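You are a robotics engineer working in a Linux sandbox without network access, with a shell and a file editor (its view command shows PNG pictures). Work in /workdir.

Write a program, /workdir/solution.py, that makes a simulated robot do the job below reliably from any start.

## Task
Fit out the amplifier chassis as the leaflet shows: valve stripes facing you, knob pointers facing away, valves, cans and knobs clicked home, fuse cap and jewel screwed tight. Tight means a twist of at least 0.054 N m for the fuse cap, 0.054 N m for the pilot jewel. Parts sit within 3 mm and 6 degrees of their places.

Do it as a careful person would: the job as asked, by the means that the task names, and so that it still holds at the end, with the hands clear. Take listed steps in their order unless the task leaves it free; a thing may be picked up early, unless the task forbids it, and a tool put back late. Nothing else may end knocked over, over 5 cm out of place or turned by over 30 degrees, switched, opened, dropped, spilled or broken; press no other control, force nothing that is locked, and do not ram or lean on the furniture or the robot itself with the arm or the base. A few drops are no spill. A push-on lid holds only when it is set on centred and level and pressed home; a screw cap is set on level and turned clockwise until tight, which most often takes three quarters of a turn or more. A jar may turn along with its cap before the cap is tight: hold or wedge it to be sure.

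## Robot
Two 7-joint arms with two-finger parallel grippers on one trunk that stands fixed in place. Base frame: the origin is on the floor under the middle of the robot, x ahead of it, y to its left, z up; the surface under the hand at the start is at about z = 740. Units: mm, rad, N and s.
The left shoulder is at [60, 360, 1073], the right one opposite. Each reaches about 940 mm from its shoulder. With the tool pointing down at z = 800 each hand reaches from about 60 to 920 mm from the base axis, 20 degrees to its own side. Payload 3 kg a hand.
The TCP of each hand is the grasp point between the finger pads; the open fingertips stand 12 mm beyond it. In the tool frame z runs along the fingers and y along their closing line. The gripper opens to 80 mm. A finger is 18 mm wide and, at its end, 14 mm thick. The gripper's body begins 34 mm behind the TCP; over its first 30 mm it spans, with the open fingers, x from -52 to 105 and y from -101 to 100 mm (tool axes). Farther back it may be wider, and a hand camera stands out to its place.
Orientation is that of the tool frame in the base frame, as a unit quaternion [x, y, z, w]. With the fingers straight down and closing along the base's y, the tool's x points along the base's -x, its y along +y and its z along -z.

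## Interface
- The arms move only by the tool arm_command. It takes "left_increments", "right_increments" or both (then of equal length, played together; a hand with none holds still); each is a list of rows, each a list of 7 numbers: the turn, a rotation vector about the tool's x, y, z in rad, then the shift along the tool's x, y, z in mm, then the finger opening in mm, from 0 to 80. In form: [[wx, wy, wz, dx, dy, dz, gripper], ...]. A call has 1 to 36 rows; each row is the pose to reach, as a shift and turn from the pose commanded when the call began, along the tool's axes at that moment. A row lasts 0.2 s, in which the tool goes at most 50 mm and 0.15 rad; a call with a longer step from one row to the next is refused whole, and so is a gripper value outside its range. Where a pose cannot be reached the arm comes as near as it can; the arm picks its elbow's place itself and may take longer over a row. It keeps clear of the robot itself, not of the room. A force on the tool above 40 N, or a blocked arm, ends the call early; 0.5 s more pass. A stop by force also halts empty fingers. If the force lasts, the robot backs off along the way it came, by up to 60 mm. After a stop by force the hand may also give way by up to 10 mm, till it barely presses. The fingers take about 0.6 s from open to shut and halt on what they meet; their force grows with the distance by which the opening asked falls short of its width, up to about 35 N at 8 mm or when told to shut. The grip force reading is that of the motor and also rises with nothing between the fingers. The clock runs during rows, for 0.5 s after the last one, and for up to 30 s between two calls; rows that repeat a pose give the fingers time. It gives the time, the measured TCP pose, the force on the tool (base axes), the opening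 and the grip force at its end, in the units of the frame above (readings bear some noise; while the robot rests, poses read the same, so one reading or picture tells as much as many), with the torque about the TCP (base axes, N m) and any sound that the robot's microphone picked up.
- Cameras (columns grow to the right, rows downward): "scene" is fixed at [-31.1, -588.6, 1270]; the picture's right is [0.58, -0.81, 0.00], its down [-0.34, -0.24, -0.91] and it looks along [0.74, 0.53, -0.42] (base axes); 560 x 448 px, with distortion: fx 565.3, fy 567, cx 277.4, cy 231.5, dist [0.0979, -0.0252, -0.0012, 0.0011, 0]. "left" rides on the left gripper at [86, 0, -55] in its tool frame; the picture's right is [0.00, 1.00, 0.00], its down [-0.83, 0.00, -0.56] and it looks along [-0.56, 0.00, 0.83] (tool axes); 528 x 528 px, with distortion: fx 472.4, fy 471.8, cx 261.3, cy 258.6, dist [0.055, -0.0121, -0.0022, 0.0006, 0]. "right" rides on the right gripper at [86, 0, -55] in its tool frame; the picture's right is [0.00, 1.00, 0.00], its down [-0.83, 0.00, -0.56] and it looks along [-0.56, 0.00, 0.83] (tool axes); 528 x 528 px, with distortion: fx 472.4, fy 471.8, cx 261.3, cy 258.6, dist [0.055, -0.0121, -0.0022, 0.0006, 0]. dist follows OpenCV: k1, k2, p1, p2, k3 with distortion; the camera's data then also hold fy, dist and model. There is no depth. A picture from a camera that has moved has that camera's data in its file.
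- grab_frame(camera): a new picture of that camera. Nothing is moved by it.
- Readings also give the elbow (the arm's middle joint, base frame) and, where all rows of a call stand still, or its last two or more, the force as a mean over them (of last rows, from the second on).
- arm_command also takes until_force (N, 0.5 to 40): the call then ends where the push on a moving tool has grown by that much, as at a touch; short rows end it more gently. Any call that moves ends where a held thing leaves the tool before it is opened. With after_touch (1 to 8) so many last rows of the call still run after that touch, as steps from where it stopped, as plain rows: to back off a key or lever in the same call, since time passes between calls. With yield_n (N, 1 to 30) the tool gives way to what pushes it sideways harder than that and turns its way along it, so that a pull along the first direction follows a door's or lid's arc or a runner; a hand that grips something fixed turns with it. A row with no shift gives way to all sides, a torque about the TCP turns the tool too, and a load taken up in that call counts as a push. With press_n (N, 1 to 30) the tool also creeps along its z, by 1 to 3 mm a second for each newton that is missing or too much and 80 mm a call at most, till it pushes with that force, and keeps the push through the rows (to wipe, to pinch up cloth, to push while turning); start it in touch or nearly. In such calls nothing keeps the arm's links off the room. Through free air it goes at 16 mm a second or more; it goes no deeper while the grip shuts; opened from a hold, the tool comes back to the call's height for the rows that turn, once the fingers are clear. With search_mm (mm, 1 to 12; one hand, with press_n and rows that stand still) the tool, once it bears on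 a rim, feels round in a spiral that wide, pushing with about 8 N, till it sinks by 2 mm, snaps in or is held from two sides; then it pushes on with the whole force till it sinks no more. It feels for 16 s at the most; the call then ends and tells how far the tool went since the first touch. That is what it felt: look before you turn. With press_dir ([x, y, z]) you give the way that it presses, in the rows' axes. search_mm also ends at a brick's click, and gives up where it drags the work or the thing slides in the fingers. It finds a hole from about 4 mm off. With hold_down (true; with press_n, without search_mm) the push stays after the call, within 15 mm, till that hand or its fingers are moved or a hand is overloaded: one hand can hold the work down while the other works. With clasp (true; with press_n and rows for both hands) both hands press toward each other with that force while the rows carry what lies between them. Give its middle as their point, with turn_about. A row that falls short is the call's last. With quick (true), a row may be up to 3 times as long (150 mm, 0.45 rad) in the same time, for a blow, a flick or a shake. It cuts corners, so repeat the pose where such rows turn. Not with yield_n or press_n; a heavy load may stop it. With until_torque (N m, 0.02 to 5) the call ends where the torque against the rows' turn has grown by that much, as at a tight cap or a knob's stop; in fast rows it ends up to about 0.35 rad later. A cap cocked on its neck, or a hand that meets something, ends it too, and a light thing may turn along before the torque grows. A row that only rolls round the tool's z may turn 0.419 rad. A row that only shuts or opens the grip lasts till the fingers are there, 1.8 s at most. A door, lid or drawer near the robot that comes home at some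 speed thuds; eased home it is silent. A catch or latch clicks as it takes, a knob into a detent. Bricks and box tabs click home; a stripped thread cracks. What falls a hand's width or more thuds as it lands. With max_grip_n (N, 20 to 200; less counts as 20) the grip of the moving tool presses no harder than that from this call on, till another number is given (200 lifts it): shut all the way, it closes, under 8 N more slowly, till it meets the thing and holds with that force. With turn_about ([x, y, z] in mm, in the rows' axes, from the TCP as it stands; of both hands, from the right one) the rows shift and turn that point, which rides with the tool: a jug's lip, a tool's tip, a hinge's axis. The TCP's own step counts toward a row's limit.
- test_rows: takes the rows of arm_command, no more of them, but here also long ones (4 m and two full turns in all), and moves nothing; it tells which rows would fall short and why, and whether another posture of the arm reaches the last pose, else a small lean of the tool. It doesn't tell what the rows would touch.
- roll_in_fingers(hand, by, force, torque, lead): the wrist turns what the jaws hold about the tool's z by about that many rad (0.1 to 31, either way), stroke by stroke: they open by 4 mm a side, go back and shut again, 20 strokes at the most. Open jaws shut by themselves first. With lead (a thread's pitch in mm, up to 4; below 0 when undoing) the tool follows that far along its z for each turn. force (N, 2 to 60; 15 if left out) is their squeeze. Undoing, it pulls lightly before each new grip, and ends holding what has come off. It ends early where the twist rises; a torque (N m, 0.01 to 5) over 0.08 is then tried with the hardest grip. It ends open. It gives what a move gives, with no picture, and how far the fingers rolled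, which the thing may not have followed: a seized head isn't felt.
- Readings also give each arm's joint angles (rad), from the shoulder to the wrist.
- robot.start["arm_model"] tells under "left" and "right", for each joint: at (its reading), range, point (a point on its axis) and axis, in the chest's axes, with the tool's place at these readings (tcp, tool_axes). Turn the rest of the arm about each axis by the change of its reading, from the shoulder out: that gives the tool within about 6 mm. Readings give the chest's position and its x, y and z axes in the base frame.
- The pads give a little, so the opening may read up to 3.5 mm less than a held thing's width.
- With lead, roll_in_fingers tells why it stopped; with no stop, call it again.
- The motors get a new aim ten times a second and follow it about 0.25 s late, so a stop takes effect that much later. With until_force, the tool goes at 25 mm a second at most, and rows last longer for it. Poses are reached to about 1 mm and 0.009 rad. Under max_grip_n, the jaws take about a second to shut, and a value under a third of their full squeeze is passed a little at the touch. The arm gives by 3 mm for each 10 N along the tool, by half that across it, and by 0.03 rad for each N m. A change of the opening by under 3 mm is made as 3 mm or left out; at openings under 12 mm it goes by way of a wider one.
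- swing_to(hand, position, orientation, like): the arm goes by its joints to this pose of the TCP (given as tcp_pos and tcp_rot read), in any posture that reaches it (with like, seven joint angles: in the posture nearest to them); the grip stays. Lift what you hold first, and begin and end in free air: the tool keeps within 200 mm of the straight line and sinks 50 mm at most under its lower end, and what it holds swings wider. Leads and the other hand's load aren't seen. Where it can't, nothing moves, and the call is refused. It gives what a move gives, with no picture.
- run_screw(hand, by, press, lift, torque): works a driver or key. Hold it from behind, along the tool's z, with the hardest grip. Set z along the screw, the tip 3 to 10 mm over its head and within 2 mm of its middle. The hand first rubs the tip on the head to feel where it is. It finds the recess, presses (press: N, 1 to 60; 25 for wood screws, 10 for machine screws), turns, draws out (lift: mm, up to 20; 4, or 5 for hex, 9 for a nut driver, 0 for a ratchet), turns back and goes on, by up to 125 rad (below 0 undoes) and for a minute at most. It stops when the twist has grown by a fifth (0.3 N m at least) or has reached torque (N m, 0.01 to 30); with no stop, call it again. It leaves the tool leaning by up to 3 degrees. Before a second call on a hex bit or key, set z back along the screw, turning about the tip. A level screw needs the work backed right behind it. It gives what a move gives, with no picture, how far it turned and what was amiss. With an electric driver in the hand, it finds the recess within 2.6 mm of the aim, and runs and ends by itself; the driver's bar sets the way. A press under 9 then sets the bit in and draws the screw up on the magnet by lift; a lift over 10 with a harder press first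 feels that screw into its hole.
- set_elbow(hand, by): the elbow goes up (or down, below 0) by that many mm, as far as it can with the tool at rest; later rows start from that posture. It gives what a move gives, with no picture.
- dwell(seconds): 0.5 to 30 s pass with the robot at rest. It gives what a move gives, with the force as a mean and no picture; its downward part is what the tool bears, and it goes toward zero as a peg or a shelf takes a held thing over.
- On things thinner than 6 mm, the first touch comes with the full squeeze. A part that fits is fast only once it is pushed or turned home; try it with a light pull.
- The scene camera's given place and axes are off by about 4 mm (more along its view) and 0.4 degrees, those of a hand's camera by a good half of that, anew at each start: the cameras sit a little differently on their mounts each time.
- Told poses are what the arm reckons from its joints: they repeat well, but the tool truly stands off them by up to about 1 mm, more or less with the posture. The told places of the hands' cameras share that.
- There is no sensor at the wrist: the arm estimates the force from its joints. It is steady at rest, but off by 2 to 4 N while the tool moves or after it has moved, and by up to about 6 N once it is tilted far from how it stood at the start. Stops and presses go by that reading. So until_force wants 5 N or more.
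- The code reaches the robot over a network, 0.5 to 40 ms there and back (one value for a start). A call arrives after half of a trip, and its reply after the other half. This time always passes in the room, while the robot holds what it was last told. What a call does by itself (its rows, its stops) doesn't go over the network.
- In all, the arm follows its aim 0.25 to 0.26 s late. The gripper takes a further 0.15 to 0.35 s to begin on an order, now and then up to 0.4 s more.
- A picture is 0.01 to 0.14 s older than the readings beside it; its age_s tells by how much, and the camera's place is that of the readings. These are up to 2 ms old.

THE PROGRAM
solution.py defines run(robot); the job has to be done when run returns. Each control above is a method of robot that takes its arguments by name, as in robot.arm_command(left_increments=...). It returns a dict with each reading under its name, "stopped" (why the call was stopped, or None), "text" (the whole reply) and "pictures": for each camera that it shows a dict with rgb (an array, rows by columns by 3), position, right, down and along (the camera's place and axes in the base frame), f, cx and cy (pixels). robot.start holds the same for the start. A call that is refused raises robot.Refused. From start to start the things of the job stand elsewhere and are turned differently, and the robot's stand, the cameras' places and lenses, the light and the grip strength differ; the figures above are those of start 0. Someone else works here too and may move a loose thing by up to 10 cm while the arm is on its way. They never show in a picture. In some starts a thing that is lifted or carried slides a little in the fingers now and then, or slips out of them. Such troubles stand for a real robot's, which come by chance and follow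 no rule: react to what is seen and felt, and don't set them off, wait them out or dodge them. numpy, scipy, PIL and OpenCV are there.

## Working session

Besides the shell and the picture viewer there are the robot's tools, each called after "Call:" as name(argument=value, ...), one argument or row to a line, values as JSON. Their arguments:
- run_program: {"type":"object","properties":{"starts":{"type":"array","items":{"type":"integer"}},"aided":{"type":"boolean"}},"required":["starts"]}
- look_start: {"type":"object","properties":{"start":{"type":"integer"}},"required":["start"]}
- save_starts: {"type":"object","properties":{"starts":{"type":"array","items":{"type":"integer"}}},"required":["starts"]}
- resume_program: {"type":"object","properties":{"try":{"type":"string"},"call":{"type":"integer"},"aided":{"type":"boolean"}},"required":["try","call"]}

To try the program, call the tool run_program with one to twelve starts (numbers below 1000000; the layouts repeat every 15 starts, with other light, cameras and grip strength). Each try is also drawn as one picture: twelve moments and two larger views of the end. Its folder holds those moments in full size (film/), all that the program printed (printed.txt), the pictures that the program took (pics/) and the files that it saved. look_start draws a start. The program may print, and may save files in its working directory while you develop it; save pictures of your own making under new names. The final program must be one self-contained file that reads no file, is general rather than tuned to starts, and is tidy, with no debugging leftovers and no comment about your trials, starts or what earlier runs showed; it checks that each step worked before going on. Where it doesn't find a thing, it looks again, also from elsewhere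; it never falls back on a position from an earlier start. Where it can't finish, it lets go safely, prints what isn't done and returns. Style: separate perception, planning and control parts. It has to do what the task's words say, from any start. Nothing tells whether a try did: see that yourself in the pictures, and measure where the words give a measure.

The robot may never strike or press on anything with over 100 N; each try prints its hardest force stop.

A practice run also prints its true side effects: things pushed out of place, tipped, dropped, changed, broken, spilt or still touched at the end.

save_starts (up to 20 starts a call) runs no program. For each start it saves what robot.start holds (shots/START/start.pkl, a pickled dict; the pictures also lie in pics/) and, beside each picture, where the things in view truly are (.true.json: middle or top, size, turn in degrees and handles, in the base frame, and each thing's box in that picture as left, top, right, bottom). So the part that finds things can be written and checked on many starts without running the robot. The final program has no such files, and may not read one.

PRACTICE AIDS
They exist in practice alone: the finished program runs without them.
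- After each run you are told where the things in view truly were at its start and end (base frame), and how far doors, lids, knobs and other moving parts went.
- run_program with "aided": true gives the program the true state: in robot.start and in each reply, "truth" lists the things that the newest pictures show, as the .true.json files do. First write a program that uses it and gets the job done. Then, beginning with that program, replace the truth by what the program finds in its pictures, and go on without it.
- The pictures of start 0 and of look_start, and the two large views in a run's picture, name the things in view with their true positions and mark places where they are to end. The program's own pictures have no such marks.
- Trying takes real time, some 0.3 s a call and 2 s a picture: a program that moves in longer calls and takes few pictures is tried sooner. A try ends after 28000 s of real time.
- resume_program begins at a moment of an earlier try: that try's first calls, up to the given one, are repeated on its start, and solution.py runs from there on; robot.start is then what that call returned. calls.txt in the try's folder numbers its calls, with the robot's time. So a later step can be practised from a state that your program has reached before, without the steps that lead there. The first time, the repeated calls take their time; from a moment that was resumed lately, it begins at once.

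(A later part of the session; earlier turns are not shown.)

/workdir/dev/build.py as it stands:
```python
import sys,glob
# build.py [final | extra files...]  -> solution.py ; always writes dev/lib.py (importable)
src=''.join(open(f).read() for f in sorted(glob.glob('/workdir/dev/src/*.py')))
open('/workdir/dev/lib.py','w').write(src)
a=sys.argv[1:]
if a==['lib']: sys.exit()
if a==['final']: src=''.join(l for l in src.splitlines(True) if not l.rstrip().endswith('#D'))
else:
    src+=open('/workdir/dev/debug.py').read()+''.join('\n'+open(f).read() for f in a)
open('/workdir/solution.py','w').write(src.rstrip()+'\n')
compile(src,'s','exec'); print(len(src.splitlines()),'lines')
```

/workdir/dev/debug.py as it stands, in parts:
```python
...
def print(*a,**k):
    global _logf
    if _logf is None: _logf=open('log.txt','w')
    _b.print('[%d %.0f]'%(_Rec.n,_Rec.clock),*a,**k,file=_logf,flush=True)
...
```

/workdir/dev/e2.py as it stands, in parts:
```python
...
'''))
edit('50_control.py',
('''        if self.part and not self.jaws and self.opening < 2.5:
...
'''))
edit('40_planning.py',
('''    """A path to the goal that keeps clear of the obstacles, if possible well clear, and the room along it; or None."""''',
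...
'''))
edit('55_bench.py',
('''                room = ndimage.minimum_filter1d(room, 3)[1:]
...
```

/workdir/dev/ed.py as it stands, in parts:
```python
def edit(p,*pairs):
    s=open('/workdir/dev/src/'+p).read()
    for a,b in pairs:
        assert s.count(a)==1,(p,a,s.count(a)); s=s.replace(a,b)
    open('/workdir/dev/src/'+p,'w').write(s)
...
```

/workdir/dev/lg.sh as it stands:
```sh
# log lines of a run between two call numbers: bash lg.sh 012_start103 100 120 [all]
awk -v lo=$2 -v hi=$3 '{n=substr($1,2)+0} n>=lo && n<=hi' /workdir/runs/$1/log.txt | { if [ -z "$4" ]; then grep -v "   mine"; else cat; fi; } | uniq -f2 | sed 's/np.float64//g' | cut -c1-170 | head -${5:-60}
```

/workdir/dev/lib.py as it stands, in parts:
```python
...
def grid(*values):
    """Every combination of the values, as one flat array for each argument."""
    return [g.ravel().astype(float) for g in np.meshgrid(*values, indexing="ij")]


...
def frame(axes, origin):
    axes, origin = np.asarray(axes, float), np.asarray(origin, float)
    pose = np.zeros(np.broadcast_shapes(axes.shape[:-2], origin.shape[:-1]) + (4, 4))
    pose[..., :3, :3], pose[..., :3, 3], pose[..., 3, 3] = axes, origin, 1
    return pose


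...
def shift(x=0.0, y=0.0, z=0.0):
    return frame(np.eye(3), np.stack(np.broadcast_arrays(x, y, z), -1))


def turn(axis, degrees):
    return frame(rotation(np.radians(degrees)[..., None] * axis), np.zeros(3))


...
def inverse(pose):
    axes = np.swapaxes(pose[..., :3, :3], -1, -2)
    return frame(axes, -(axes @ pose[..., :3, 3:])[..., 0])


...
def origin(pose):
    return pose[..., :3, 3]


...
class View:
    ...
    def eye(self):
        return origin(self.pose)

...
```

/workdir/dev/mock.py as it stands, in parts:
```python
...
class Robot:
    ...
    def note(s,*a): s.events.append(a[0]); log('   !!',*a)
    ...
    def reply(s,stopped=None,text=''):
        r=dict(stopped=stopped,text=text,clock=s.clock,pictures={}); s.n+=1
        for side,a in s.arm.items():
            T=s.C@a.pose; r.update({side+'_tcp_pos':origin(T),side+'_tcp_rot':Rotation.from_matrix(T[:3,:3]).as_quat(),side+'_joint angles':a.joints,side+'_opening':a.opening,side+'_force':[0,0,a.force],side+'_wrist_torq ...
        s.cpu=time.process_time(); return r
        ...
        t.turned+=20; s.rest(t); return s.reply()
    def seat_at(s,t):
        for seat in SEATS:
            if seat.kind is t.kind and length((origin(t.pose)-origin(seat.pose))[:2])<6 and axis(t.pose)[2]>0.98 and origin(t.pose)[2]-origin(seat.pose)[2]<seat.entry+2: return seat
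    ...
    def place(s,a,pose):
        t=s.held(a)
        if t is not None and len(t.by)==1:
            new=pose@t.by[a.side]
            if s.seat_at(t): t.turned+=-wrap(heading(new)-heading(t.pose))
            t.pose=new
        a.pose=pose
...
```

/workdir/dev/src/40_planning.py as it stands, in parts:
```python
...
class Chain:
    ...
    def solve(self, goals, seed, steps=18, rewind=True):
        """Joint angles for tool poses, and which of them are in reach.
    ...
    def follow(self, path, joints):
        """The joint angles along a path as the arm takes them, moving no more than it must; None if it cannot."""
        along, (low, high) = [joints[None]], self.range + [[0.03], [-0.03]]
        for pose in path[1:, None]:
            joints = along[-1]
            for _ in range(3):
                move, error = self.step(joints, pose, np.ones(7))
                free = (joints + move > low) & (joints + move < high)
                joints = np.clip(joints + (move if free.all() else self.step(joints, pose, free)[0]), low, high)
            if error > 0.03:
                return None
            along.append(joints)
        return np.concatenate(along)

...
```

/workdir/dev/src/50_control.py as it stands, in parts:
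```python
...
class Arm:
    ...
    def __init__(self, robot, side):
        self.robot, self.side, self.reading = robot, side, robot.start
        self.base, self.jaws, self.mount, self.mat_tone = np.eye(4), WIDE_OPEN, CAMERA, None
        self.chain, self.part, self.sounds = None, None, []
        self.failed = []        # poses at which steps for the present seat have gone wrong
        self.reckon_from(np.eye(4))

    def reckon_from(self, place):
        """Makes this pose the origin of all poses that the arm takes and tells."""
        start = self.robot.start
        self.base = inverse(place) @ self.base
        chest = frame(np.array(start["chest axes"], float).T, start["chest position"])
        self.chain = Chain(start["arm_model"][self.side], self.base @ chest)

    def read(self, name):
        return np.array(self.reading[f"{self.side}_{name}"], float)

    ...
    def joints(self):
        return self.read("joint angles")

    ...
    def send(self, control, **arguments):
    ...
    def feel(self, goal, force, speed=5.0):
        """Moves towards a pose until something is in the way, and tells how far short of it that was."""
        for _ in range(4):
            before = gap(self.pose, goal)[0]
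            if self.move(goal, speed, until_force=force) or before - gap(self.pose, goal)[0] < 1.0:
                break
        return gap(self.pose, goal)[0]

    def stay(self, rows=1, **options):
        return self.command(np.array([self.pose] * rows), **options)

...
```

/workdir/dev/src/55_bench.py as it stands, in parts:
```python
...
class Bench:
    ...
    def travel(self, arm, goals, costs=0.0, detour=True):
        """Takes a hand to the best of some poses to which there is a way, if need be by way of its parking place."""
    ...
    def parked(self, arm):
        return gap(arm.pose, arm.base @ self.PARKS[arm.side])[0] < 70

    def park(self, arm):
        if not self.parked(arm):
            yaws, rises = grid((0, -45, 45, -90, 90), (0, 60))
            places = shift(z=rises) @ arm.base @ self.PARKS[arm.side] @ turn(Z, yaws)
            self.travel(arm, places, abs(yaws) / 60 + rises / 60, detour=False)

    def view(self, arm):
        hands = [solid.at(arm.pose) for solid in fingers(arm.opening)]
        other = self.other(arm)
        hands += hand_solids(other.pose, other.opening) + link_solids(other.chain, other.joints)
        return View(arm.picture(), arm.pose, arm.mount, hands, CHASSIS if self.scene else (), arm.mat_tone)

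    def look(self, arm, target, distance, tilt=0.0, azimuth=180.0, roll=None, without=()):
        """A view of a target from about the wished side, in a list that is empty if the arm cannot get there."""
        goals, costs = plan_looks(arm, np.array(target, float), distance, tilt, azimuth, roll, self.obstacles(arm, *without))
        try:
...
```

```bash
cd /workdir/dev; cat > e1.py <<'EOF'
from ed import *
edit('40_planning.py',
("""            if error > 0.03:
""","""            if error > 0.03 or joints[0, 3] < min(self.STRAIGHT_ELBOW - 0.12, along[0][0, 3] - 0.02):
"""))
edit('55_bench.py',
("""    def park(self, arm):
        if not self.parked(arm):
            yaws, rises = grid((0, -45, 45, -90, 90), (0, 60))
            places = shift(z=rises) @ arm.base @ self.PARKS[arm.side] @ turn(Z, yaws)
            self.travel(arm, places, abs(yaws) / 60 + rises / 60, detour=False)
""","""    def park(self, arm):
        \"\"\"Takes a hand out of the way.  One that keeps finding no path is raised and swung there by its joints.\"\"\"
        if self.parked(arm):
            return
        yaws, rises = grid((0, -45, 45, -90, 90), (0, 60))
        places = shift(z=rises) @ arm.base @ self.PARKS[arm.side] @ turn(Z, yaws)
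        arm.stalls += 1
        if arm.stalls % 3:
            self.travel(arm, places, abs(yaws) / 60 + rises / 60, detour=False)
        else:
            print('SWING', arm.side)  #D
            arm.feel(shift(z=150) @ arm.pose, 8)
            arm.swing_to(places[0])
        arm.stalls = 0
"""))
edit('50_control.py',
("""        self.reckon_from(np.eye(4))
""","""        self.stalls = 0         # tries to park it since that last worked
        self.reckon_from(np.eye(4))
"""),
("""    def stay(""","""    def swing_to(self, goal):
        \"\"\"Goes to a pose by the joints, into about the posture of the start.\"\"\"
        goal = inverse(self.base) @ goal
        self.send(self.robot.swing_to, hand=self.side, position=origin(goal).tolist(),
                  orientation=Rotation.from_matrix(goal[:3, :3]).as_quat().tolist(), like=self.chain.home.tolist())

    def stay("""))
EOF
PYTHONPATH=. python3 e1.py; python3 build.py lib
python3 - <<'EOF'
s=open('mock.py').read()
s=s.replace("    def seat_at(s,t):","""    def swing_to(s,hand,position,orientation,like):
        a=s.arm[hand]; T=inverse(s.C)@frame(Rotation.from_quat(orientation).as_matrix(),position); a.joints=a.chain.solve(T[None],np.array(like))[0][0]; s.place(a,T); s.note('swing'); return s.reply()
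    def seat_at(s,t):""",1)
open('mock.py','w').write(s)
EOF
time timeout 570 bash runmock.sh 33 0.04 11 0 1 2 2>&1 | cut -c1-220
```

```text
11 33 seated 16/16 sim 1553 cpu 78 calls 899 pics 216 elbows 29 MB 162 {'SLIP OUT': 1, 'drop': 1, 'slide': 1}
0 33 seated 16/16 sim 1499 cpu 81 calls 862 pics 210 elbows 23 MB 162 {'slide': 2, 'SLIP OUT': 3, 'drop': 1}
2 33 seated 16/16 sim 1320 cpu 52 calls 742 pics 171 elbows 18 MB 162 {}
1 33 seated 16/16 sim 1456 cpu 81 calls 836 pics 197 elbows 19 MB 161 {'slide': 2, 'SLIP OUT': 1}
real	3m6.480s
user	5m43.998s
sys	0m0.586s
```

```bash
cd /workdir/dev; cp -r src ../tmp/src_019; python3 build.py; grep -n "^LIMIT" ../solution.py
```

```text
2688 lines
2671:LIMIT=2800; ONLY=None
```

Call:
run_program(
  starts=[132,133,134,135,136,137,138,139,140,141],
)

```text
start 132: the program ran to its end; ended at 1688 s after 947 calls; force stops 0; side effects: none; picture: runs/019_start132/film.png
truly, at the start (base frame, mm): amplifier chassis middle [698.0, -25.0, 811.0], turned -90.0 degrees; mains fuse middle [731.0, -270.0, 768.0], turned -90.0 degrees; power valve middle [806.0, 342.0, 768.0], turned -65.0 degrees; power valve middle [873.0, 302.0, 768.0], turned 51.0 degrees; power valve middle [764.0, 276.0, 768.0], turned -69.0 degrees; power valve middle [814.0, 230.0, 807.0], turned -96.0 degrees; preamp valve middle [672.0, 270.0, 768.0], turned 87.0 degrees; preamp valve middle [742.0, 230.0, 793.0], turned -78.0 degrees; rectifier valve middle [529.0, 79.0, 767.0], turned 114.0 degrees; screening can middle [788.0, -296.0, 772.0], turned 133.0 degrees; screening can middle [885.0, -426.0, 768.0], turned -90.0 degrees; pointer knob middle [501.0, -257.0, 751.0], turned -92.0 degrees; pointer knob middle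 [547.0, -123.0, 761.0], turned -159.0 degrees; pointer knob middle [534.0, -344.0, 761.0], turned -118.0 degrees; pointer knob middle [570.0, -385.0, 761.0], turned 7.0 degrees; fuse cap middle [535.0, -83.0, 764.0], turned 83.0 degrees
truly, at the end (base frame, mm): amplifier chassis middle [698.0, -25.0, 811.0], turned -90.0 degrees; power valve middle [763.0, -53.0, 858.0], turned -90.0 degrees; power valve middle [762.0, 3.0, 858.0], turned -90.0 degrees; power valve middle [763.0, -109.0, 858.0], turned -90.0 degrees; power valve middle [763.0, 59.0, 858.0], turned -90.0 degrees; preamp valve middle [691.0, 35.0, 844.0], turned -90.0 degrees; preamp valve middle [691.0, 115.0, 845.0], turned -90.0 degrees; rectifier valve middle [691.0, -81.0, 850.0], turned -90.0 degrees; screening can middle [690.0, 115.0, 847.0], turned -45.0 degrees; screening can middle [690.0, 35.0, 847.0], turned -163.0 degrees; pointer knob middle [628.0, -44.0, 815.0], turned -87.0 degrees; pointer knob middle [628.0, 14.0, 815.0], turned -91.0 degrees; pointer knob middle [628.0, 130.0, 815.0], turned -91.0 degrees; pointer knob middle [628.0, 72.0, 815.0], turned -91.0 degrees; fuse cap middle [690.0, -175.0, 828.0], turned 83.0 degrees; pilot jewel middle [628.0, -175.0, 818.0], turned -180.0 degrees

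start 133: the program ran to its end; ended at 1099 s after 535 calls; force stops 0; side effects: none; picture: runs/019_start133/film.png
truly, at the start (base frame, mm): amplifier chassis middle [498.0, -25.0, 811.0], turned -90.0 degrees; mains fuse middle [531.0, -270.0, 768.0], turned -90.0 degrees; power valve middle [624.0, 375.0, 756.0], turned 97.0 degrees; power valve middle [616.0, 329.0, 768.0], turned -69.0 degrees; power valve middle [317.0, 384.0, 756.0], turned 147.0 degrees; power valve middle [677.0, 258.0, 768.0], turned 27.0 degrees; preamp valve middle [550.0, 363.0, 765.0], turned 112.0 degrees; preamp valve middle [590.0, 251.0, 768.0], turned -39.0 degrees; rectifier valve middle [344.0, 126.0, 768.0], turned -121.0 degrees; screening can middle [583.0, -300.0, 772.0], turned 52.0 degrees; screening can middle [652.0, -399.0, 772.0], turned -115.0 degrees; pointer knob middle [423.0, -420.0, 751.0], turned 7.0 degrees; pointer knob middle [364.0, -91.0, 761.0], turned 21.0 degrees; pointer knob middle [365.0, -9.0, 761.0], turned -90.0 degrees; pointer knob middle [418.0, -321.0, 761.0], turned -64.0 degrees; fuse cap middle [578.0, -373.0, 764.0], turned -13.0 degrees
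truly, at the end (base frame, mm): amplifier chassis middle [498.0, -25.0, 811.0], turned -90.0 degrees; mains fuse middle [531.0, -270.0, 768.0], turned -90.0 degrees; power valve middle [562.0, -109.0, 858.0], turned -90.0 degrees; power valve middle [563.0, -53.0, 858.0], turned -90.0 degrees; power valve middle [562.0, 3.0, 858.0], turned -90.0 degrees; power valve middle [562.0, 59.0, 858.0], turned -90.0 degrees; preamp valve middle [550.0, 363.0, 765.0], turned 112.0 degrees; preamp valve middle [590.0, 251.0, 768.0], turned -39.0 degrees; rectifier valve middle [728.0, -300.0, 768.0], turned -57.0 degrees; screening can middle [583.0, -300.0, 772.0], turned 52.0 degrees; screening can middle [652.0, -399.0, 772.0], turned -115.0 degrees; pointer knob middle [423.0, -420.0, 751.0], turned 7.0 degrees; pointer knob middle [364.0, -91.0, 761.0], turned 21.0 degrees; pointer knob middle [365.0, -9.0, 761.0], turned -90.0 degrees; pointer knob middle [418.0, -321.0, 761.0], turned -64.0 degrees; fuse cap middle [578.0, -373.0, 764.0], turned -13.0 degrees
GAVE UP rectifier valve at (-10, -56)

start 134: the program ran to its end; ended at 1776 s after 1033 calls; force stops 0; side effects: none; picture: runs/019_start134/film.png
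truly, at the start (base frame, mm): amplifier chassis middle [498.0, -25.0, 811.0], turned -90.0 degrees; mains fuse middle [531.0, -270.0, 768.0], turned -90.0 degrees; power valve middle [349.0, -79.0, 768.0], turned -65.0 degrees; power valve middle [409.0, 428.0, 756.0], turned 138.0 degrees; power valve middle [347.0, 321.0, 768.0], turned -70.0 degrees; power valve middle [681.0, 269.0, 768.0], turned 22.0 degrees; preamp valve middle [619.0, 321.0, 767.0], turned -18.0 degrees; preamp valve middle [542.0, 230.0, 793.0], turned -78.0 degrees; rectifier valve middle [336.0, 43.0, 768.0], turned -83.0 degrees; screening can middle [620.0, -300.0, 772.0], turned -153.0 degrees; screening can middle [633.0, -442.0, 760.0], turned -93.0 degrees; pointer knob middle [523.0, -308.0, 761.0], turned -41.0 degrees; pointer knob middle [663.0, -374.0, 761.0], turned -108.0 degrees; pointer knob middle [405.0, -387.0, 761.0], turned 85.0 degrees; pointer knob middle [315.0, -397.0, 754.0], turned -122.0 degrees; fuse cap middle [373.0, -230.0, 764.0], turned -3.0 degrees
truly, at the end (base frame, mm): amplifier chassis middle [498.0, -25.0, 811.0], turned -90.0 degrees; power valve middle [562.0, -109.0, 858.0], turned -90.0 degrees; power valve middle [562.0, -53.0, 858.0], turned -90.0 degrees; power valve middle [562.0, 3.0, 858.0], turned -90.0 degrees; power valve middle [562.0, 59.0, 858.0], turned -90.0 degrees; rectifier valve middle [490.0, -81.0, 850.0], turned -90.0 degrees; screening can middle [490.0, 115.0, 847.0], turned -39.0 degrees; screening can middle [490.0, 35.0, 847.0], turned 116.0 degrees; pointer knob middle [428.0, 14.0, 815.0], turned -87.0 degrees; pointer knob middle [428.0, 130.0, 815.0], turned -89.0 degrees; pointer knob middle [428.0, 72.0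, 815.0], turned -91.0 degrees; pointer knob middle [428.0, -44.0, 815.0], turned -91.0 degrees; fuse cap middle [490.0, -175.0, 828.0], turned -123.0 degrees; pilot jewel middle [428.0, -175.0, 818.0], turned 44.0 degrees; plectrum tin middle [378.0, -480.0, 748.0], turned -84.0 degrees; tuner box middle [483.0, -478.0, 749.0], turned -3.0 degrees

start 135: the program ran to its end; ended at 1655 s after 894 calls; force stops 0; side effects: none; picture: runs/019_start135/film.png
truly, at the start (base frame, mm): amplifier chassis middle [648.0, 25.0, 811.0], turned -90.0 degrees; mains fuse middle [681.0, -220.0, 768.0], turned -90.0 degrees; power valve middle [694.0, 439.0, 756.0], turned 82.0 degrees; power valve middle [802.0, 375.0, 768.0], turned 30.0 degrees; power valve middle [500.0, 173.0, 768.0], turned -144.0 degrees; power valve middle [764.0, 280.0, 807.0], turned -96.0 degrees; preamp valve middle [487.0, 116.0, 768.0], turned 78.0 degrees; preamp valve middle [837.0, 274.0, 767.0], turned -66.0 degrees; rectifier valve middle [673.0, 309.0, 769.0], turned -58.0 degrees; screening can middle [786.0, -260.0, 772.0], turned 56.0 degrees; screening can middle [772.0, -370.0, 769.0], turned -90.0 degrees; pointer knob middle [482.0, -277.0, 761.0], turned 154.0 degrees; pointer knob middle [616.0, -246.0, 761.0], turned 145.0 degrees; pointer knob middle [465.0, -117.0, 751.0], turned 86.0 degrees; pointer knob middle [653.0, -319.0, 761.0], turned 179.0 degrees; fuse cap middle [646.0, -196.0, 764.0], turned 97.0 degrees
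truly, at the end (base frame, mm): amplifier chassis middle [648.0, 25.0, 811.0], turned -90.0 degrees; power valve middle [712.0, -59.0, 858.0], turned -90.0 degrees; power valve middle [712.0, 53.0, 858.0], turned -90.0 degrees; power valve middle [712.0, 109.0, 858.0], turned -90.0 degrees; power valve middle [712.0, -3.0, 858.0], turned -90.0 degrees; rectifier valve middle [640.0, -31.0, 850.0], turned -90.0 degrees; screening can middle [640.0, 85.0, 847.0], turned -165.0 degrees; screening can middle [640.0, 165.0, 847.0], turned -151.0 degrees; pointer knob middle [578.0, 122.0, 815.0], turned -90.0 degrees; pointer knob middle [578.0, 180.0, 815.0], turned -90.0 degrees; pointer knob middle [578.0, 64.0, 815.0], turned -91.0 degrees; pointer knob middle [578.0, 6.0, 815.0], turned -89.0 degrees; fuse cap middle [640.0, -125.0, 828.0], turned 97.0 degrees; pilot jewel middle [578.0, -125.0, 818.0], turned -19.0 degrees

start 136: the program ran to its end; ended at 1839 s after 944 calls; force stops 0; side effects: none; picture: runs/019_start136/film.png
truly, at the start (base frame, mm): amplifier chassis middle [502.0, -21.0, 811.0], turned -91.0 degrees; mains fuse middle [531.0, -266.0, 768.0], turned -91.0 degrees; power valve middle [359.0, 15.0, 768.0], turned 180.0 degrees; power valve middle [384.0, 181.0, 768.0], turned 3.0 degrees; power valve middle [627.0, 268.0, 768.0], turned 65.0 degrees; power valve middle [622.0, 232.0, 807.0], turned -98.0 degrees; preamp valve middle [731.0, 296.0, 768.0], turned 30.0 degrees; preamp valve middle [550.0, 233.0, 793.0], turned -79.0 degrees; rectifier valve middle [604.0, 377.0, 756.0], turned 88.0 degrees; screening can middle [590.0, -279.0, 772.0], turned -100.0 degrees; screening can middle [337.0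, -287.0, 772.0], turned 19.0 degrees; pointer knob middle [574.0, -373.0, 761.0], turned -10.0 degrees; pointer knob middle [355.0, -361.0, 761.0], turned 105.0 degrees; pointer knob middle [332.0, -412.0, 749.0], turned -91.0 degrees; pointer knob middle [701.0, -372.0, 761.0], turned 157.0 degrees; fuse cap middle [473.0, -284.0, 764.0], turned -1.0 degrees
truly, at the end (base frame, mm): amplifier chassis middle [502.0, -21.0, 811.0], turned -91.0 degrees; power valve middle [565.0, -50.0, 858.0], turned -91.0 degrees; power valve middle [568.0, 62.0, 858.0], turned -91.0 degrees; power valve middle [565.0, -106.0, 858.0], turned -91.0 degrees; power valve middle [566.0, 6.0, 858.0], turned -91.0 degrees; rectifier valve middle [493.0, -77.0, 850.0], turned -91.0 degrees; screening can middle [495.0, 39.0, 847.0], turned 174.0 degrees; screening can middle [496.0, 119.0, 847.0], turned -132.0 degrees; pointer knob middle [433.0, 19.0, 815.0], turned -89.0 degrees; pointer knob middle [435.0, 135.0, 815.0], turned -92.0 degrees; pointer knob middle [434.0, 77.0, 815.0], turned -92.0 degrees; pointer knob middle [431.0, -39.0, 815.0], turned -91.0 degrees; fuse cap middle [491.0, -171.0, 828.0], turned -27.0 degrees; pilot jewel middle [429.0, -170.0, 818.0], turned 162.0 degrees; plectrum tin middle [378.0, -480.0, 748.0], turned -84.0 degrees; tuner box middle [483.0, -478.0, 749.0], turned -3.0 degrees

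start 137: the program ran to its end; ended at 1871 s after 970 calls; force stops 0; side effects: none; picture: runs/019_start137/film.png
truly, at the start (base frame, mm): amplifier chassis middle [598.0, 75.0, 811.0], turned -90.0 degrees; mains fuse middle [631.0, -170.0, 768.0], turned -90.0 degrees; power valve middle [464.0, 99.0, 768.0], turned -32.0 degrees; power valve middle [603.0, 395.0, 768.0], turned 163.0 degrees; power valve middle [709.0, 363.0, 768.0], turned -81.0 degrees; power valve middle [707.0, 292.0, 768.0], turned -112.0 degrees; preamp valve middle [438.0, 301.0, 768.0], turned -11.0 degrees; preamp valve middle [783.0, 335.0, 768.0], turned -6.0 degrees; rectifier valve middle [458.0, 415.0, 768.0], turned 19.0 degrees; screening can middle [749.0, -179.0, 772.0], turned 38.0 degrees; screening can middle [583.0, -321.0, 768.0], turned -64.0 degrees; pointer knob middle [409.0, -46.0, 751.0], turned -95.0 degrees; pointer knob middle [510.0, -207.0, 761.0], turned -146.0 degrees; pointer knob middle [550.0, -264.0, 761.0], turned -169.0 degrees; pointer knob middle [491.0, -272.0, 761.0], turned -159.0 degrees; fuse cap middle [652.0, -316.0, 752.0], turned 179.0 degrees
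truly, at the end (base frame, mm): amplifier chassis middle [598.0, 75.0, 811.0], turned -90.0 degrees; power valve middle [662.0, 47.0, 858.0], turned -90.0 degrees; power valve middle [662.0, 103.0, 858.0], turned -90.0 degrees; power valve middle [663.0, 159.0, 858.0], turned -90.0 degrees; power valve middle [662.0, -9.0, 858.0], turned -90.0 degrees; rectifier valve middle [590.0, 19.0, 850.0], turned -90.0 degrees; screening can middle [590.0, 215.0, 847.0], turned -160.0 degrees; screening can middle [590.0, 135.0, 847.0], turned -157.0 degrees; pointer knob middle [528.0, 56.0, 815.0], turned -89.0 degrees; pointer knob middle [528.0, 114.0, 815.0], turned -90.0 degrees; pointer knob middle [528.0, 230.0, 815.0], turned -90.0 degrees; pointer knob middle [528.0, 172.0, 815.0], turned -90.0 degrees; fuse cap middle [590.0, -75.0, 828.0], turned -117.0 degrees; pilot jewel middle [528.0, -75.0, 818.0], turned -32.0 degrees; mailer left front ear middle [466.0, -550.0, 741.0], turned to -0.0 degrees (shut 90.0, open 0.0)
truly, parts that move: mailer left front ear turns from 90 (shut) to 0 (open) degrees: -0 at the start, -0 to -0 on the way, -0 at the end

start 138: the program ran to its end; ended at 1565 s after 919 calls; force stops 0; side effects: none; picture: runs/019_start138/film.png
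truly, at the start (base frame, mm): amplifier chassis middle [548.0, 125.0, 811.0], turned -90.0 degrees; mains fuse middle [581.0, -120.0, 768.0], turned -90.0 degrees; power valve middle [552.0, 474.0, 768.0], turned -175.0 degrees; power valve middle [405.0, 305.0, 768.0], turned 28.0 degrees; power valve middle [677.0, 453.0, 768.0], turned 41.0 degrees; power valve middle [664.0, 380.0, 807.0], turned -96.0 degrees; preamp valve middle [435.0, 491.0, 768.0], turned -55.0 degrees; preamp valve middle [750.0, 403.0, 767.0], turned -96.0 degrees; rectifier valve middle [650.0, 524.0, 756.0], turned 89.0 degrees; screening can middle [754.0, -143.0, 772.0], turned 109.0 degrees; screening can middle [382.0, -133.0, 772.0], turned 5.0 degrees; pointer knob middle [665.0, -241.0, 761.0], turned -15.0 degrees; pointer knob middle [422.0, -240.0, 761.0], turned -31.0 degrees; pointer knob middle [359.0, 96.0, 751.0], turned 78.0 degrees; pointer knob middle [519.0, -161.0, 761.0], turned 147.0 degrees; fuse cap middle [559.0, -238.0, 764.0], turned -156.0 degrees
truly, at the end (base frame, mm): amplifier chassis middle [548.0, 125.0, 811.0], turned -90.0 degrees; power valve middle [612.0, 41.0, 858.0], turned -90.0 degrees; power valve middle [612.0, 153.0, 858.0], turned -90.0 degrees; power valve middle [612.0, 209.0, 858.0], turned -90.0 degrees; power valve middle [612.0, 97.0, 858.0], turned -90.0 degrees; rectifier valve middle [540.0, 69.0, 850.0], turned -90.0 degrees; screening can middle [540.0, 185.0, 847.0], turned -165.0 degrees; screening can middle [540.0, 265.0, 847.0], turned 160.0 degrees; pointer knob middle [478.0, 280.0, 815.0], turned -90.0 degrees; pointer knob middle [478.0, 106.0, 815.0], turned -89.0 degrees; pointer knob middle [478.0, 164.0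, 815.0], turned -90.0 degrees; pointer knob middle [478.0, 222.0, 815.0], turned -90.0 degrees; fuse cap middle [539.0, -25.0, 828.0], turned -78.0 degrees; pilot jewel middle [477.0, -25.0, 818.0], turned -85.0 degrees; mailer left front ear middle [416.0, -500.0, 741.0], turned to -0.0 degrees (shut 90.0, open 0.0)
truly, parts that move: mailer left front ear turns from 90 (shut) to 0 (open) degrees: -0 at the start, -0 to -0 on the way, -0 at the end

start 139: the program ran to its end; ended at 1621 s after 919 calls; force stops 2, the hardest at 48 N; side effects: none; picture: runs/019_start139/film.png
truly, at the start (base frame, mm): amplifier chassis middle [610.0, 36.0, 811.0], turned -92.0 degrees; mains fuse middle [634.0, -210.0, 768.0], turned -92.0 degrees; power valve middle [744.0, 353.0, 768.0], turned -46.0 degrees; power valve middle [404.0, 311.0, 756.0], turned -140.0 degrees; power valve middle [528.0, 539.0, 756.0], turned 80.0 degrees; power valve middle [789.0, 300.0, 768.0], turned 139.0 degrees; preamp valve middle [430.0, 219.0, 762.0], turned 79.0 degrees; preamp valve middle [663.0, 290.0, 793.0], turned -80.0 degrees; rectifier valve middle [441.0, 252.0, 766.0], turned 112.0 degrees; screening can middle [746.0, -233.0, 772.0], turned 116.0 degrees; screening can middle [708.0, -391.0, 761.0], turned -105.0 degrees; pointer knob middle [441.0, -299.0, 761.0], turned -18.0 degrees; pointer knob middle [650.0, -382.0, 751.0], turned -7.0 degrees; pointer knob middle [569.0, -311.0, 761.0], turned 151.0 degrees; pointer knob middle [462.0, -201.0, 761.0], turned 90.0 degrees; fuse cap middle [472.0, -69.0, 764.0], turned 78.0 degrees
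truly, at the end (base frame, mm): amplifier chassis middle [611.0, 36.0, 811.0], turned -92.0 degrees; power valve middle [678.0, 118.0, 858.0], turned -92.0 degrees; power valve middle [676.0, 62.0, 858.0], turned -92.0 degrees; power valve middle [672.0, -50.0, 858.0], turned -92.0 degrees; power valve middle [674.0, 6.0, 858.0], turned -92.0 degrees; rectifier valve middle [601.0, -19.0, 850.0], turned -92.0 degrees; screening can middle [608.0, 177.0, 847.0], turned -162.0 degrees; screening can middle [605.0, 97.0, 847.0], turned -41.0 degrees; pointer knob middle [544.0, 136.0, 815.0], turned -92.0 degrees; pointer knob middle [540.0, 20.0, 815.0], turned -90.0 degrees; pointer knob middle [542.0, 78.0, 815.0], turned -90.0 degrees; pointer knob middle [546.0, 194.0, 815.0], turned -92.0 degrees; fuse cap middle [597.0, -113.0, 828.0], turned 60.0 degrees; pilot jewel middle [535.0, -111.0, 818.0], turned 100.0 degrees; plectrum tin middle [478.0, -430.0, 748.0], turned -84.0 degrees; mailer left front ear middle [466.0, -600.0, 741.0], turned to -0.0 degrees (shut 90.0, open 0.0)
truly, parts that move: mailer left front ear turns from 90 (shut) to 0 (open) degrees: -0 at the start, -0 to -0 on the way, -0 at the end

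start 140: the program ran to its end; ended at 1523 s after 842 calls; force stops 0; side effects: none; picture: runs/019_start140/film.png
truly, at the start (base frame, mm): amplifier chassis middle [548.0, 125.0, 811.0], turned -90.0 degrees; mains fuse middle [581.0, -120.0, 768.0], turned -90.0 degrees; power valve middle [402.0, 450.0, 768.0], turned -36.0 degrees; power valve middle [625.0, 489.0, 768.0], turned 179.0 degrees; power valve middle [537.0, 568.0, 756.0], turned -10.0 degrees; power valve middle [744.0, 405.0, 768.0], turned 64.0 degrees; preamp valve middle [471.0, 501.0, 767.0], turned -177.0 degrees; preamp valve middle [592.0, 380.0, 793.0], turned -78.0 degrees; rectifier valve middle [401.0, 335.0, 768.0], turned 123.0 degrees; screening can middle [751.0, -150.0, 772.0], turned 136.0 degrees; screening can middle [410.0, -52.0, 772.0], turned -132.0 degrees; pointer knob middle [410.0, -270.0, 749.0], turned -126.0 degrees; pointer knob middle [510.0, -159.0, 761.0], turned -107.0 degrees; pointer knob middle [726.0, -228.0, 761.0], turned 4.0 degrees; pointer knob middle [362.0, -193.0, 749.0], turned -107.0 degrees; fuse cap middle [521.0, -237.0, 764.0], turned 66.0 degrees
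truly, at the end (base frame, mm): amplifier chassis middle [548.0, 125.0, 811.0], turned -90.0 degrees; power valve middle [612.0, 97.0, 858.0], turned -90.0 degrees; power valve middle [613.0, 41.0, 858.0], turned -90.0 degrees; power valve middle [612.0, 153.0, 858.0], turned -90.0 degrees; power valve middle [613.0, 209.0, 858.0], turned -90.0 degrees; preamp valve middle [541.0, 265.0, 845.0], turned -90.0 degrees; rectifier valve middle [541.0, 69.0, 850.0], turned -90.0 degrees; screening can middle [540.0, 265.0, 847.0], turned -161.0 degrees; screening can middle [540.0, 185.0, 847.0], turned -34.0 degrees; pointer knob middle [478.0, 164.0, 815.0], turned -89.0 degrees; pointer knob middle [478.0, 106.0, 815.0], turned -88.0 degrees; pointer knob middle [478.0, 280.0, 815.0], turned -91.0 degrees; pointer knob middle [478.0, 222.0, 815.0], turned -89.0 degrees; fuse cap middle [540.0, -25.0, 828.0], turned 5.0 degrees; pilot jewel middle [478.0, -25.0, 818.0], turned 102.0 degrees; mailer left front ear middle [416.0, -500.0, 741.0], turned to -0.0 degrees (shut 90.0, open 0.0)
truly, parts that move: mailer left front ear turns from 90 (shut) to 0 (open) degrees: -0 at the start, -0 to -0 on the way, -0 at the end; mailer left outer wall turns from 90 (shut) to 0 (open) degrees: 0 at the start, 0 to 0 on the way, 0 at the end

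start 141: the program ran to its end; ended at 2373 s after 1266 calls; force stops 0; side effects: none; picture: runs/019_start141/film.png
truly, at the start (base frame, mm): amplifier chassis middle [548.0, 25.0, 811.0], turned -90.0 degrees; mains fuse middle [581.0, -220.0, 768.0], turned -90.0 degrees; power valve middle [534.0, 239.0, 768.0], turned -92.0 degrees; power valve middle [396.0, 194.0, 768.0], turned -1.0 degrees; power valve middle [559.0, 454.0, 756.0], turned -85.0 degrees; power valve middle [664.0, 280.0, 807.0], turned -96.0 degrees; preamp valve middle [369.0, 49.0, 764.0], turned 136.0 degrees; preamp valve middle [717.0, 274.0, 768.0], turned -154.0 degrees; rectifier valve middle [652.0, 398.0, 768.0], turned 172.0 degrees; screening can middle [697.0, -219.0, 772.0], turned -3.0 degrees; screening can middle [492.0, -384.0, 765.0], turned -63.0 degrees; pointer knob middle [430.0, -272.0, 761.0], turned -92.0 degrees; pointer knob middle [418.0, -324.0, 761.0], turned 98.0 degrees; pointer knob middle [591.0, -313.0, 761.0], turned 122.0 degrees; pointer knob middle [365.0, -2.0, 754.0], turned 162.0 degrees; fuse cap middle [393.0, -150.0, 764.0], turned -156.0 degrees
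truly, at the end (base frame, mm): amplifier chassis middle [548.0, 25.0, 811.0], turned -90.0 degrees; mains fuse middle [540.0, -125.0, 820.0], turned 180.0 degrees; power valve middle [613.0, -58.0, 858.0], turned -90.0 degrees; power valve middle [612.0, 53.0, 858.0], turned -90.0 degrees; power valve middle [612.0, 109.0, 858.0], turned -90.0 degrees; power valve middle [612.0, -3.0, 858.0], turned -90.0 degrees; preamp valve middle [541.0, 165.0, 844.0], turned -90.0 degrees; preamp valve middle [541.0, 86.0, 844.0], turned -90.0 degrees; rectifier valve middle [540.0, -31.0, 850.0], turned -90.0 degrees; screening can middle [540.0, 165.0, 847.0], turned -160.0 degrees; screening can middle [540.0, 85.0, 847.0], turned -45.0 degrees; pointer knob middle [430.0, -272.0, 761.0], turned -92.0 degrees; pointer knob middle [418.0, -324.0, 761.0], turned 98.0 degrees; pointer knob middle [591.0, -313.0, 761.0], turned 122.0 degrees; pointer knob middle [365.0, -2.0, 754.0], turned 162.0 degrees; fuse cap middle [393.0, -150.0, 764.0], turned -156.0 degrees
GAVE UP pilot jewel at (-72, -150)
```

```bash
cd /workdir/runs; n=$(grep -n "===== rectifier" 019_start133/log.txt | cut -d: -f1); sed -n "$n,+75p" 019_start133/log.txt | sed 's/np.float64//g' | cut -c1-170
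```

```text
[269 474] ===== rectifier valve at (-10, -56)
[273 487]    mine rectifier [-155.9  150.   -36.5] ax [-0.87, 0.5, -0.02] mk ?-29
[273 487] PICK ('left', 's45 p-90 r0', (46.8), 'cost 3.5 effort 1.2')
[276 500] track agree 0.60 colour 0.38 moved [-0.4  0.7  0.3]
[280 504] descent short 0.5
[281 506] take left rectifier valve opening 31.3
[283 508] grip left 1 agree 0.43 moved [ 1.7  0.  -2.1] 29.4 deg s42 p-61 r0
[283 508]    mine rectifier [-157.7  152.3   35.6] ax [-0.77, 0.44, 0.46] mk ?150
[283 508] visits ['s24 p180 r90', 's24 p180 r-90', 's24 p135 r90']
[288 520] grip left 2 agree 0.29 moved [ 4.4  0.  -1.4] 1.6 deg s38 p-59 r0
[288 520]    mine rectifier [-106.2   19.9  146. ] ax [0.25, 0.53, -0.81] mk ?-144
[288 520] rectifier valve at (-10, -56): the rectifier valve cannot be made out in the left hand
[288 520] visits ['s24 p135 r-90', 's24 p135 r45', 's24 p180 r45']
[294 540] grip left 2 agree 0.37 moved [-7.5  0.1  9.8] 13.6 deg s50 p-45 r-24
[294 540]    mine rectifier [-105.8   12.3  156.6] ax [0.58, 0.76, 0.29] mk ?26
[294 540] rectifier valve at (-10, -56): the rectifier valve cannot be made out in the left hand
[294 540] visits ['s24 p135 r45', 's24 p135 r90', 's24 p135 r-135']
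[300 559] grip left 2 agree 0.34 moved [ 4.4 -0.3  5.2] 45.5 deg s57 p0 r-24
[300 559]    mine rectifier [-118.1   12.   155.6] ax [0.0, 1.0, -0.03] mk -179
[300 559] visits ['s24 p90 r0', 's24 p90 r-180', 's24 p135 r45']
[304 578] elbow right rise 34 off [-0.48, 0.05, 0.42, 0.02, -0.18, 0.24, -0.07] moved [0.36, 0.16]
[306 578] grip left 2 agree 0.34 moved [-1.9  0.1  2.8] 0.7 deg s59 p1 r3
[306 578]    mine rectifier [-116.4    9.2  156.5] ax [0.01, 1.0, -0.02] mk -180
[311 591] take right rectifier valve opening 31.6
[316 598] grip right 1 agree 0.31 moved [ 2.7 -0.  -4.1] 2.5 deg s26 p93 r0
[316 598]    mine rectifier [-120.     6.5  154.7] ax [0.05, 1.0, -0.0] mk ?-3
[316 598] visits ['s71 p0 r0', 's71 p0 r-12', 's71 p0 r12']
[320 606] grip right 2 agree 0.34 moved [17.2  0.2 -1.6] 32.0 deg s47 p125 r-179
[320 606]    mine rectifier [-121.5  -10.7  154.2] ax [0.51, 0.82, 0.25] mk ?-39
[320 606] rectifier valve at (-10, -56): the rectifier valve cannot be made out in the right hand
[320 606] visits ['s71 p0 r0', 's71 p0 r38', 's71 p0 r12']
[327 634] grip right 2 agree 0.41 moved [ 4.4 -0.1  2.1] 16.6 deg s49 p108 r-179
[327 634]    mine rectifier [-110.4   -1.1   98.5] ax [0.01, 0.72, 0.7] mk ?-178
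[327 634] visits ['s71 p0 r25', 's71 p0 r0', 's71 p0 r-12']
[331 644] grip right 2 agree 0.36 moved [2.1 0.1 1. ] 3.5 deg s50 p112 r87
[331 644]    mine rectifier [-110.5   -1.3   96.2] ax [0.01, 0.76, 0.65] mk ?-178
[331 644] rectifier valve at (-10, -56): the rectifier valve cannot be made out in the right hand
[331 644] visits ['s71 p0 r25', 's71 p0 r0', 's71 p0 r-12']
[337 662] grip right 2 agree 0.36 moved [-0.5 -0.2  0.7] 0.6 deg s50 p112 r87
[337 662]    mine rectifier [-109.4   -3.   107.3] ax [0.0, 0.99, 0.15] mk ?-180
[342 673] take left rectifier valve opening 31.1
[346 678] elbow right rise 11 off [-0.94, -0.11, 0.93, -0.03, 0.22, 0.19, -0.13] moved [0.67, 0.0]
[348 683] elbow right rise 20 off [-0.0, -0.0, 0.0, 0.0, 0.0, -0.0, -0.0] moved [0.83, 0.26]
[349 683] grip left 1 agree 0.43 moved [ 0.8  1.  -8.9] 7.8 deg s62 p-8 r25
[349 683]    mine rectifier [-110.7    6.2  108.5] ax [-0.1, 0.97, 0.24] mk ?4
[349 683] visits ['s24 p90 r45', 's24 p90 r-180', 's24 p90 r-135']
[354 693] grip left 2 agree 0.38 moved [ 0.7 -0.3  3.2] 5.4 deg s65 p-3 r-147
[354 693]    mine rectifier [-109.7    9.5  108.7] ax [-0.01, 0.93, 0.37] mk ?-172
[354 693] visits ['s24 p90 r45', 's24 p90 r90', 's24 p90 r-135']
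[360 708] grip left 2 agree 0.40 moved [-3.4 -0.6  1.3] 1.4 deg s66 p-1 r-122
[360 708]    mine rectifier [-109.9    8.3  112.3] ax [-0.01, 0.94, 0.34] mk -16
[360 708] visits ['s24 p90 r0', 's24 p90 r135', 's24 p90 r-180']
[366 724] grip left 2 agree 0.36 moved [ 3.3  0.2 -1.8] 0.7 deg s65 p-1 r144
[366 724]    mine rectifier [-108.5   12.3  108. ] ax [-0.0, 0.94, 0.34] mk ?173
[366 724] visits ['s24 p90 r45', 's24 p90 r90', 's24 p90 r-135']
[370 739] grip left 2 agree 0.41 moved [ 1.1  0.1 -1.2] 0.4 deg s63 p-1 r-105
[370 739]    mine rectifier [-107.8   13.7  107.5] ax [0.01, 0.94, 0.34] mk 179
[370 739] visits ['s24 p90 r45', 's24 p90 r90', 's24 p90 r-135']
[374 750] grip left 2 agree 0.40 moved [-1.2 -0.1 -0.6] 1.6 deg s63 p1 r-124
[374 750]    mine rectifier [-108.5   13.9  108.6] ax [-0.01, 0.93, 0.36] mk -158
[374 750] visits ['s24 p90 r0', 's24 p90 r-180', 's24 p90 r-135']
[378 761] grip left 2 agree 0.39 moved [ 0.7 -0.  -0.2] 0.4 deg s63 p1 r-174
[378 761]    mine rectifier [-108.1   14.3  108.1] ax [-0.01, 0.94, 0.35] mk -157
[383 777] take right rectifier valve opening 30.9
[388 786] grip right 1 agree 0.44 moved [ 7.9  0.1 -2.5] 1.1 deg s32 p91 r0
[388 786]    mine rectifier [-109.5    6.1  106.9] ax [0.0, 0.94, 0.34] mk ?21
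[388 786] visits ['s71 p0 r0', 's71 p0 r-12', 's71 p0 r12']
[392 792] grip right 2 agree 0.41 moved [-0.1 -0.1  4.5] 11.2 deg s32 p102 r-179
[392 792]    mine rectifier [-106.6    7.5  103.7] ax [0.13, 0.97, 0.19] mk ?6
[392 792] visits ['s71 p0 r0', 's71 p0 r-12', 's71 p0 r12']
[396 798] grip right 2 agree 0.42 moved [0.4 0.1 2. ] 6.0 deg s31 p108 r-179
[396 798]    mine rectifier [-105.3    7.7  102.1] ax [0.19, 0.98, 0.11] mk ?164
[396 798] visits ['s71 p0 r0', 's71 p0 r-12', 's71 p0 r12']
[402 814] grip right 2 agree 0.32 moved [-0.9  0.1 -1.6] 5.8 deg s31 p103 r91
[402 814]    mine rectifier [-111.5    6.1  161.7] ax [0.1, 0.97, 0.21] mk ?168
[402 814] rectifier valve at (-10, -56): the rectifier valve cannot be made out in the right hand
```

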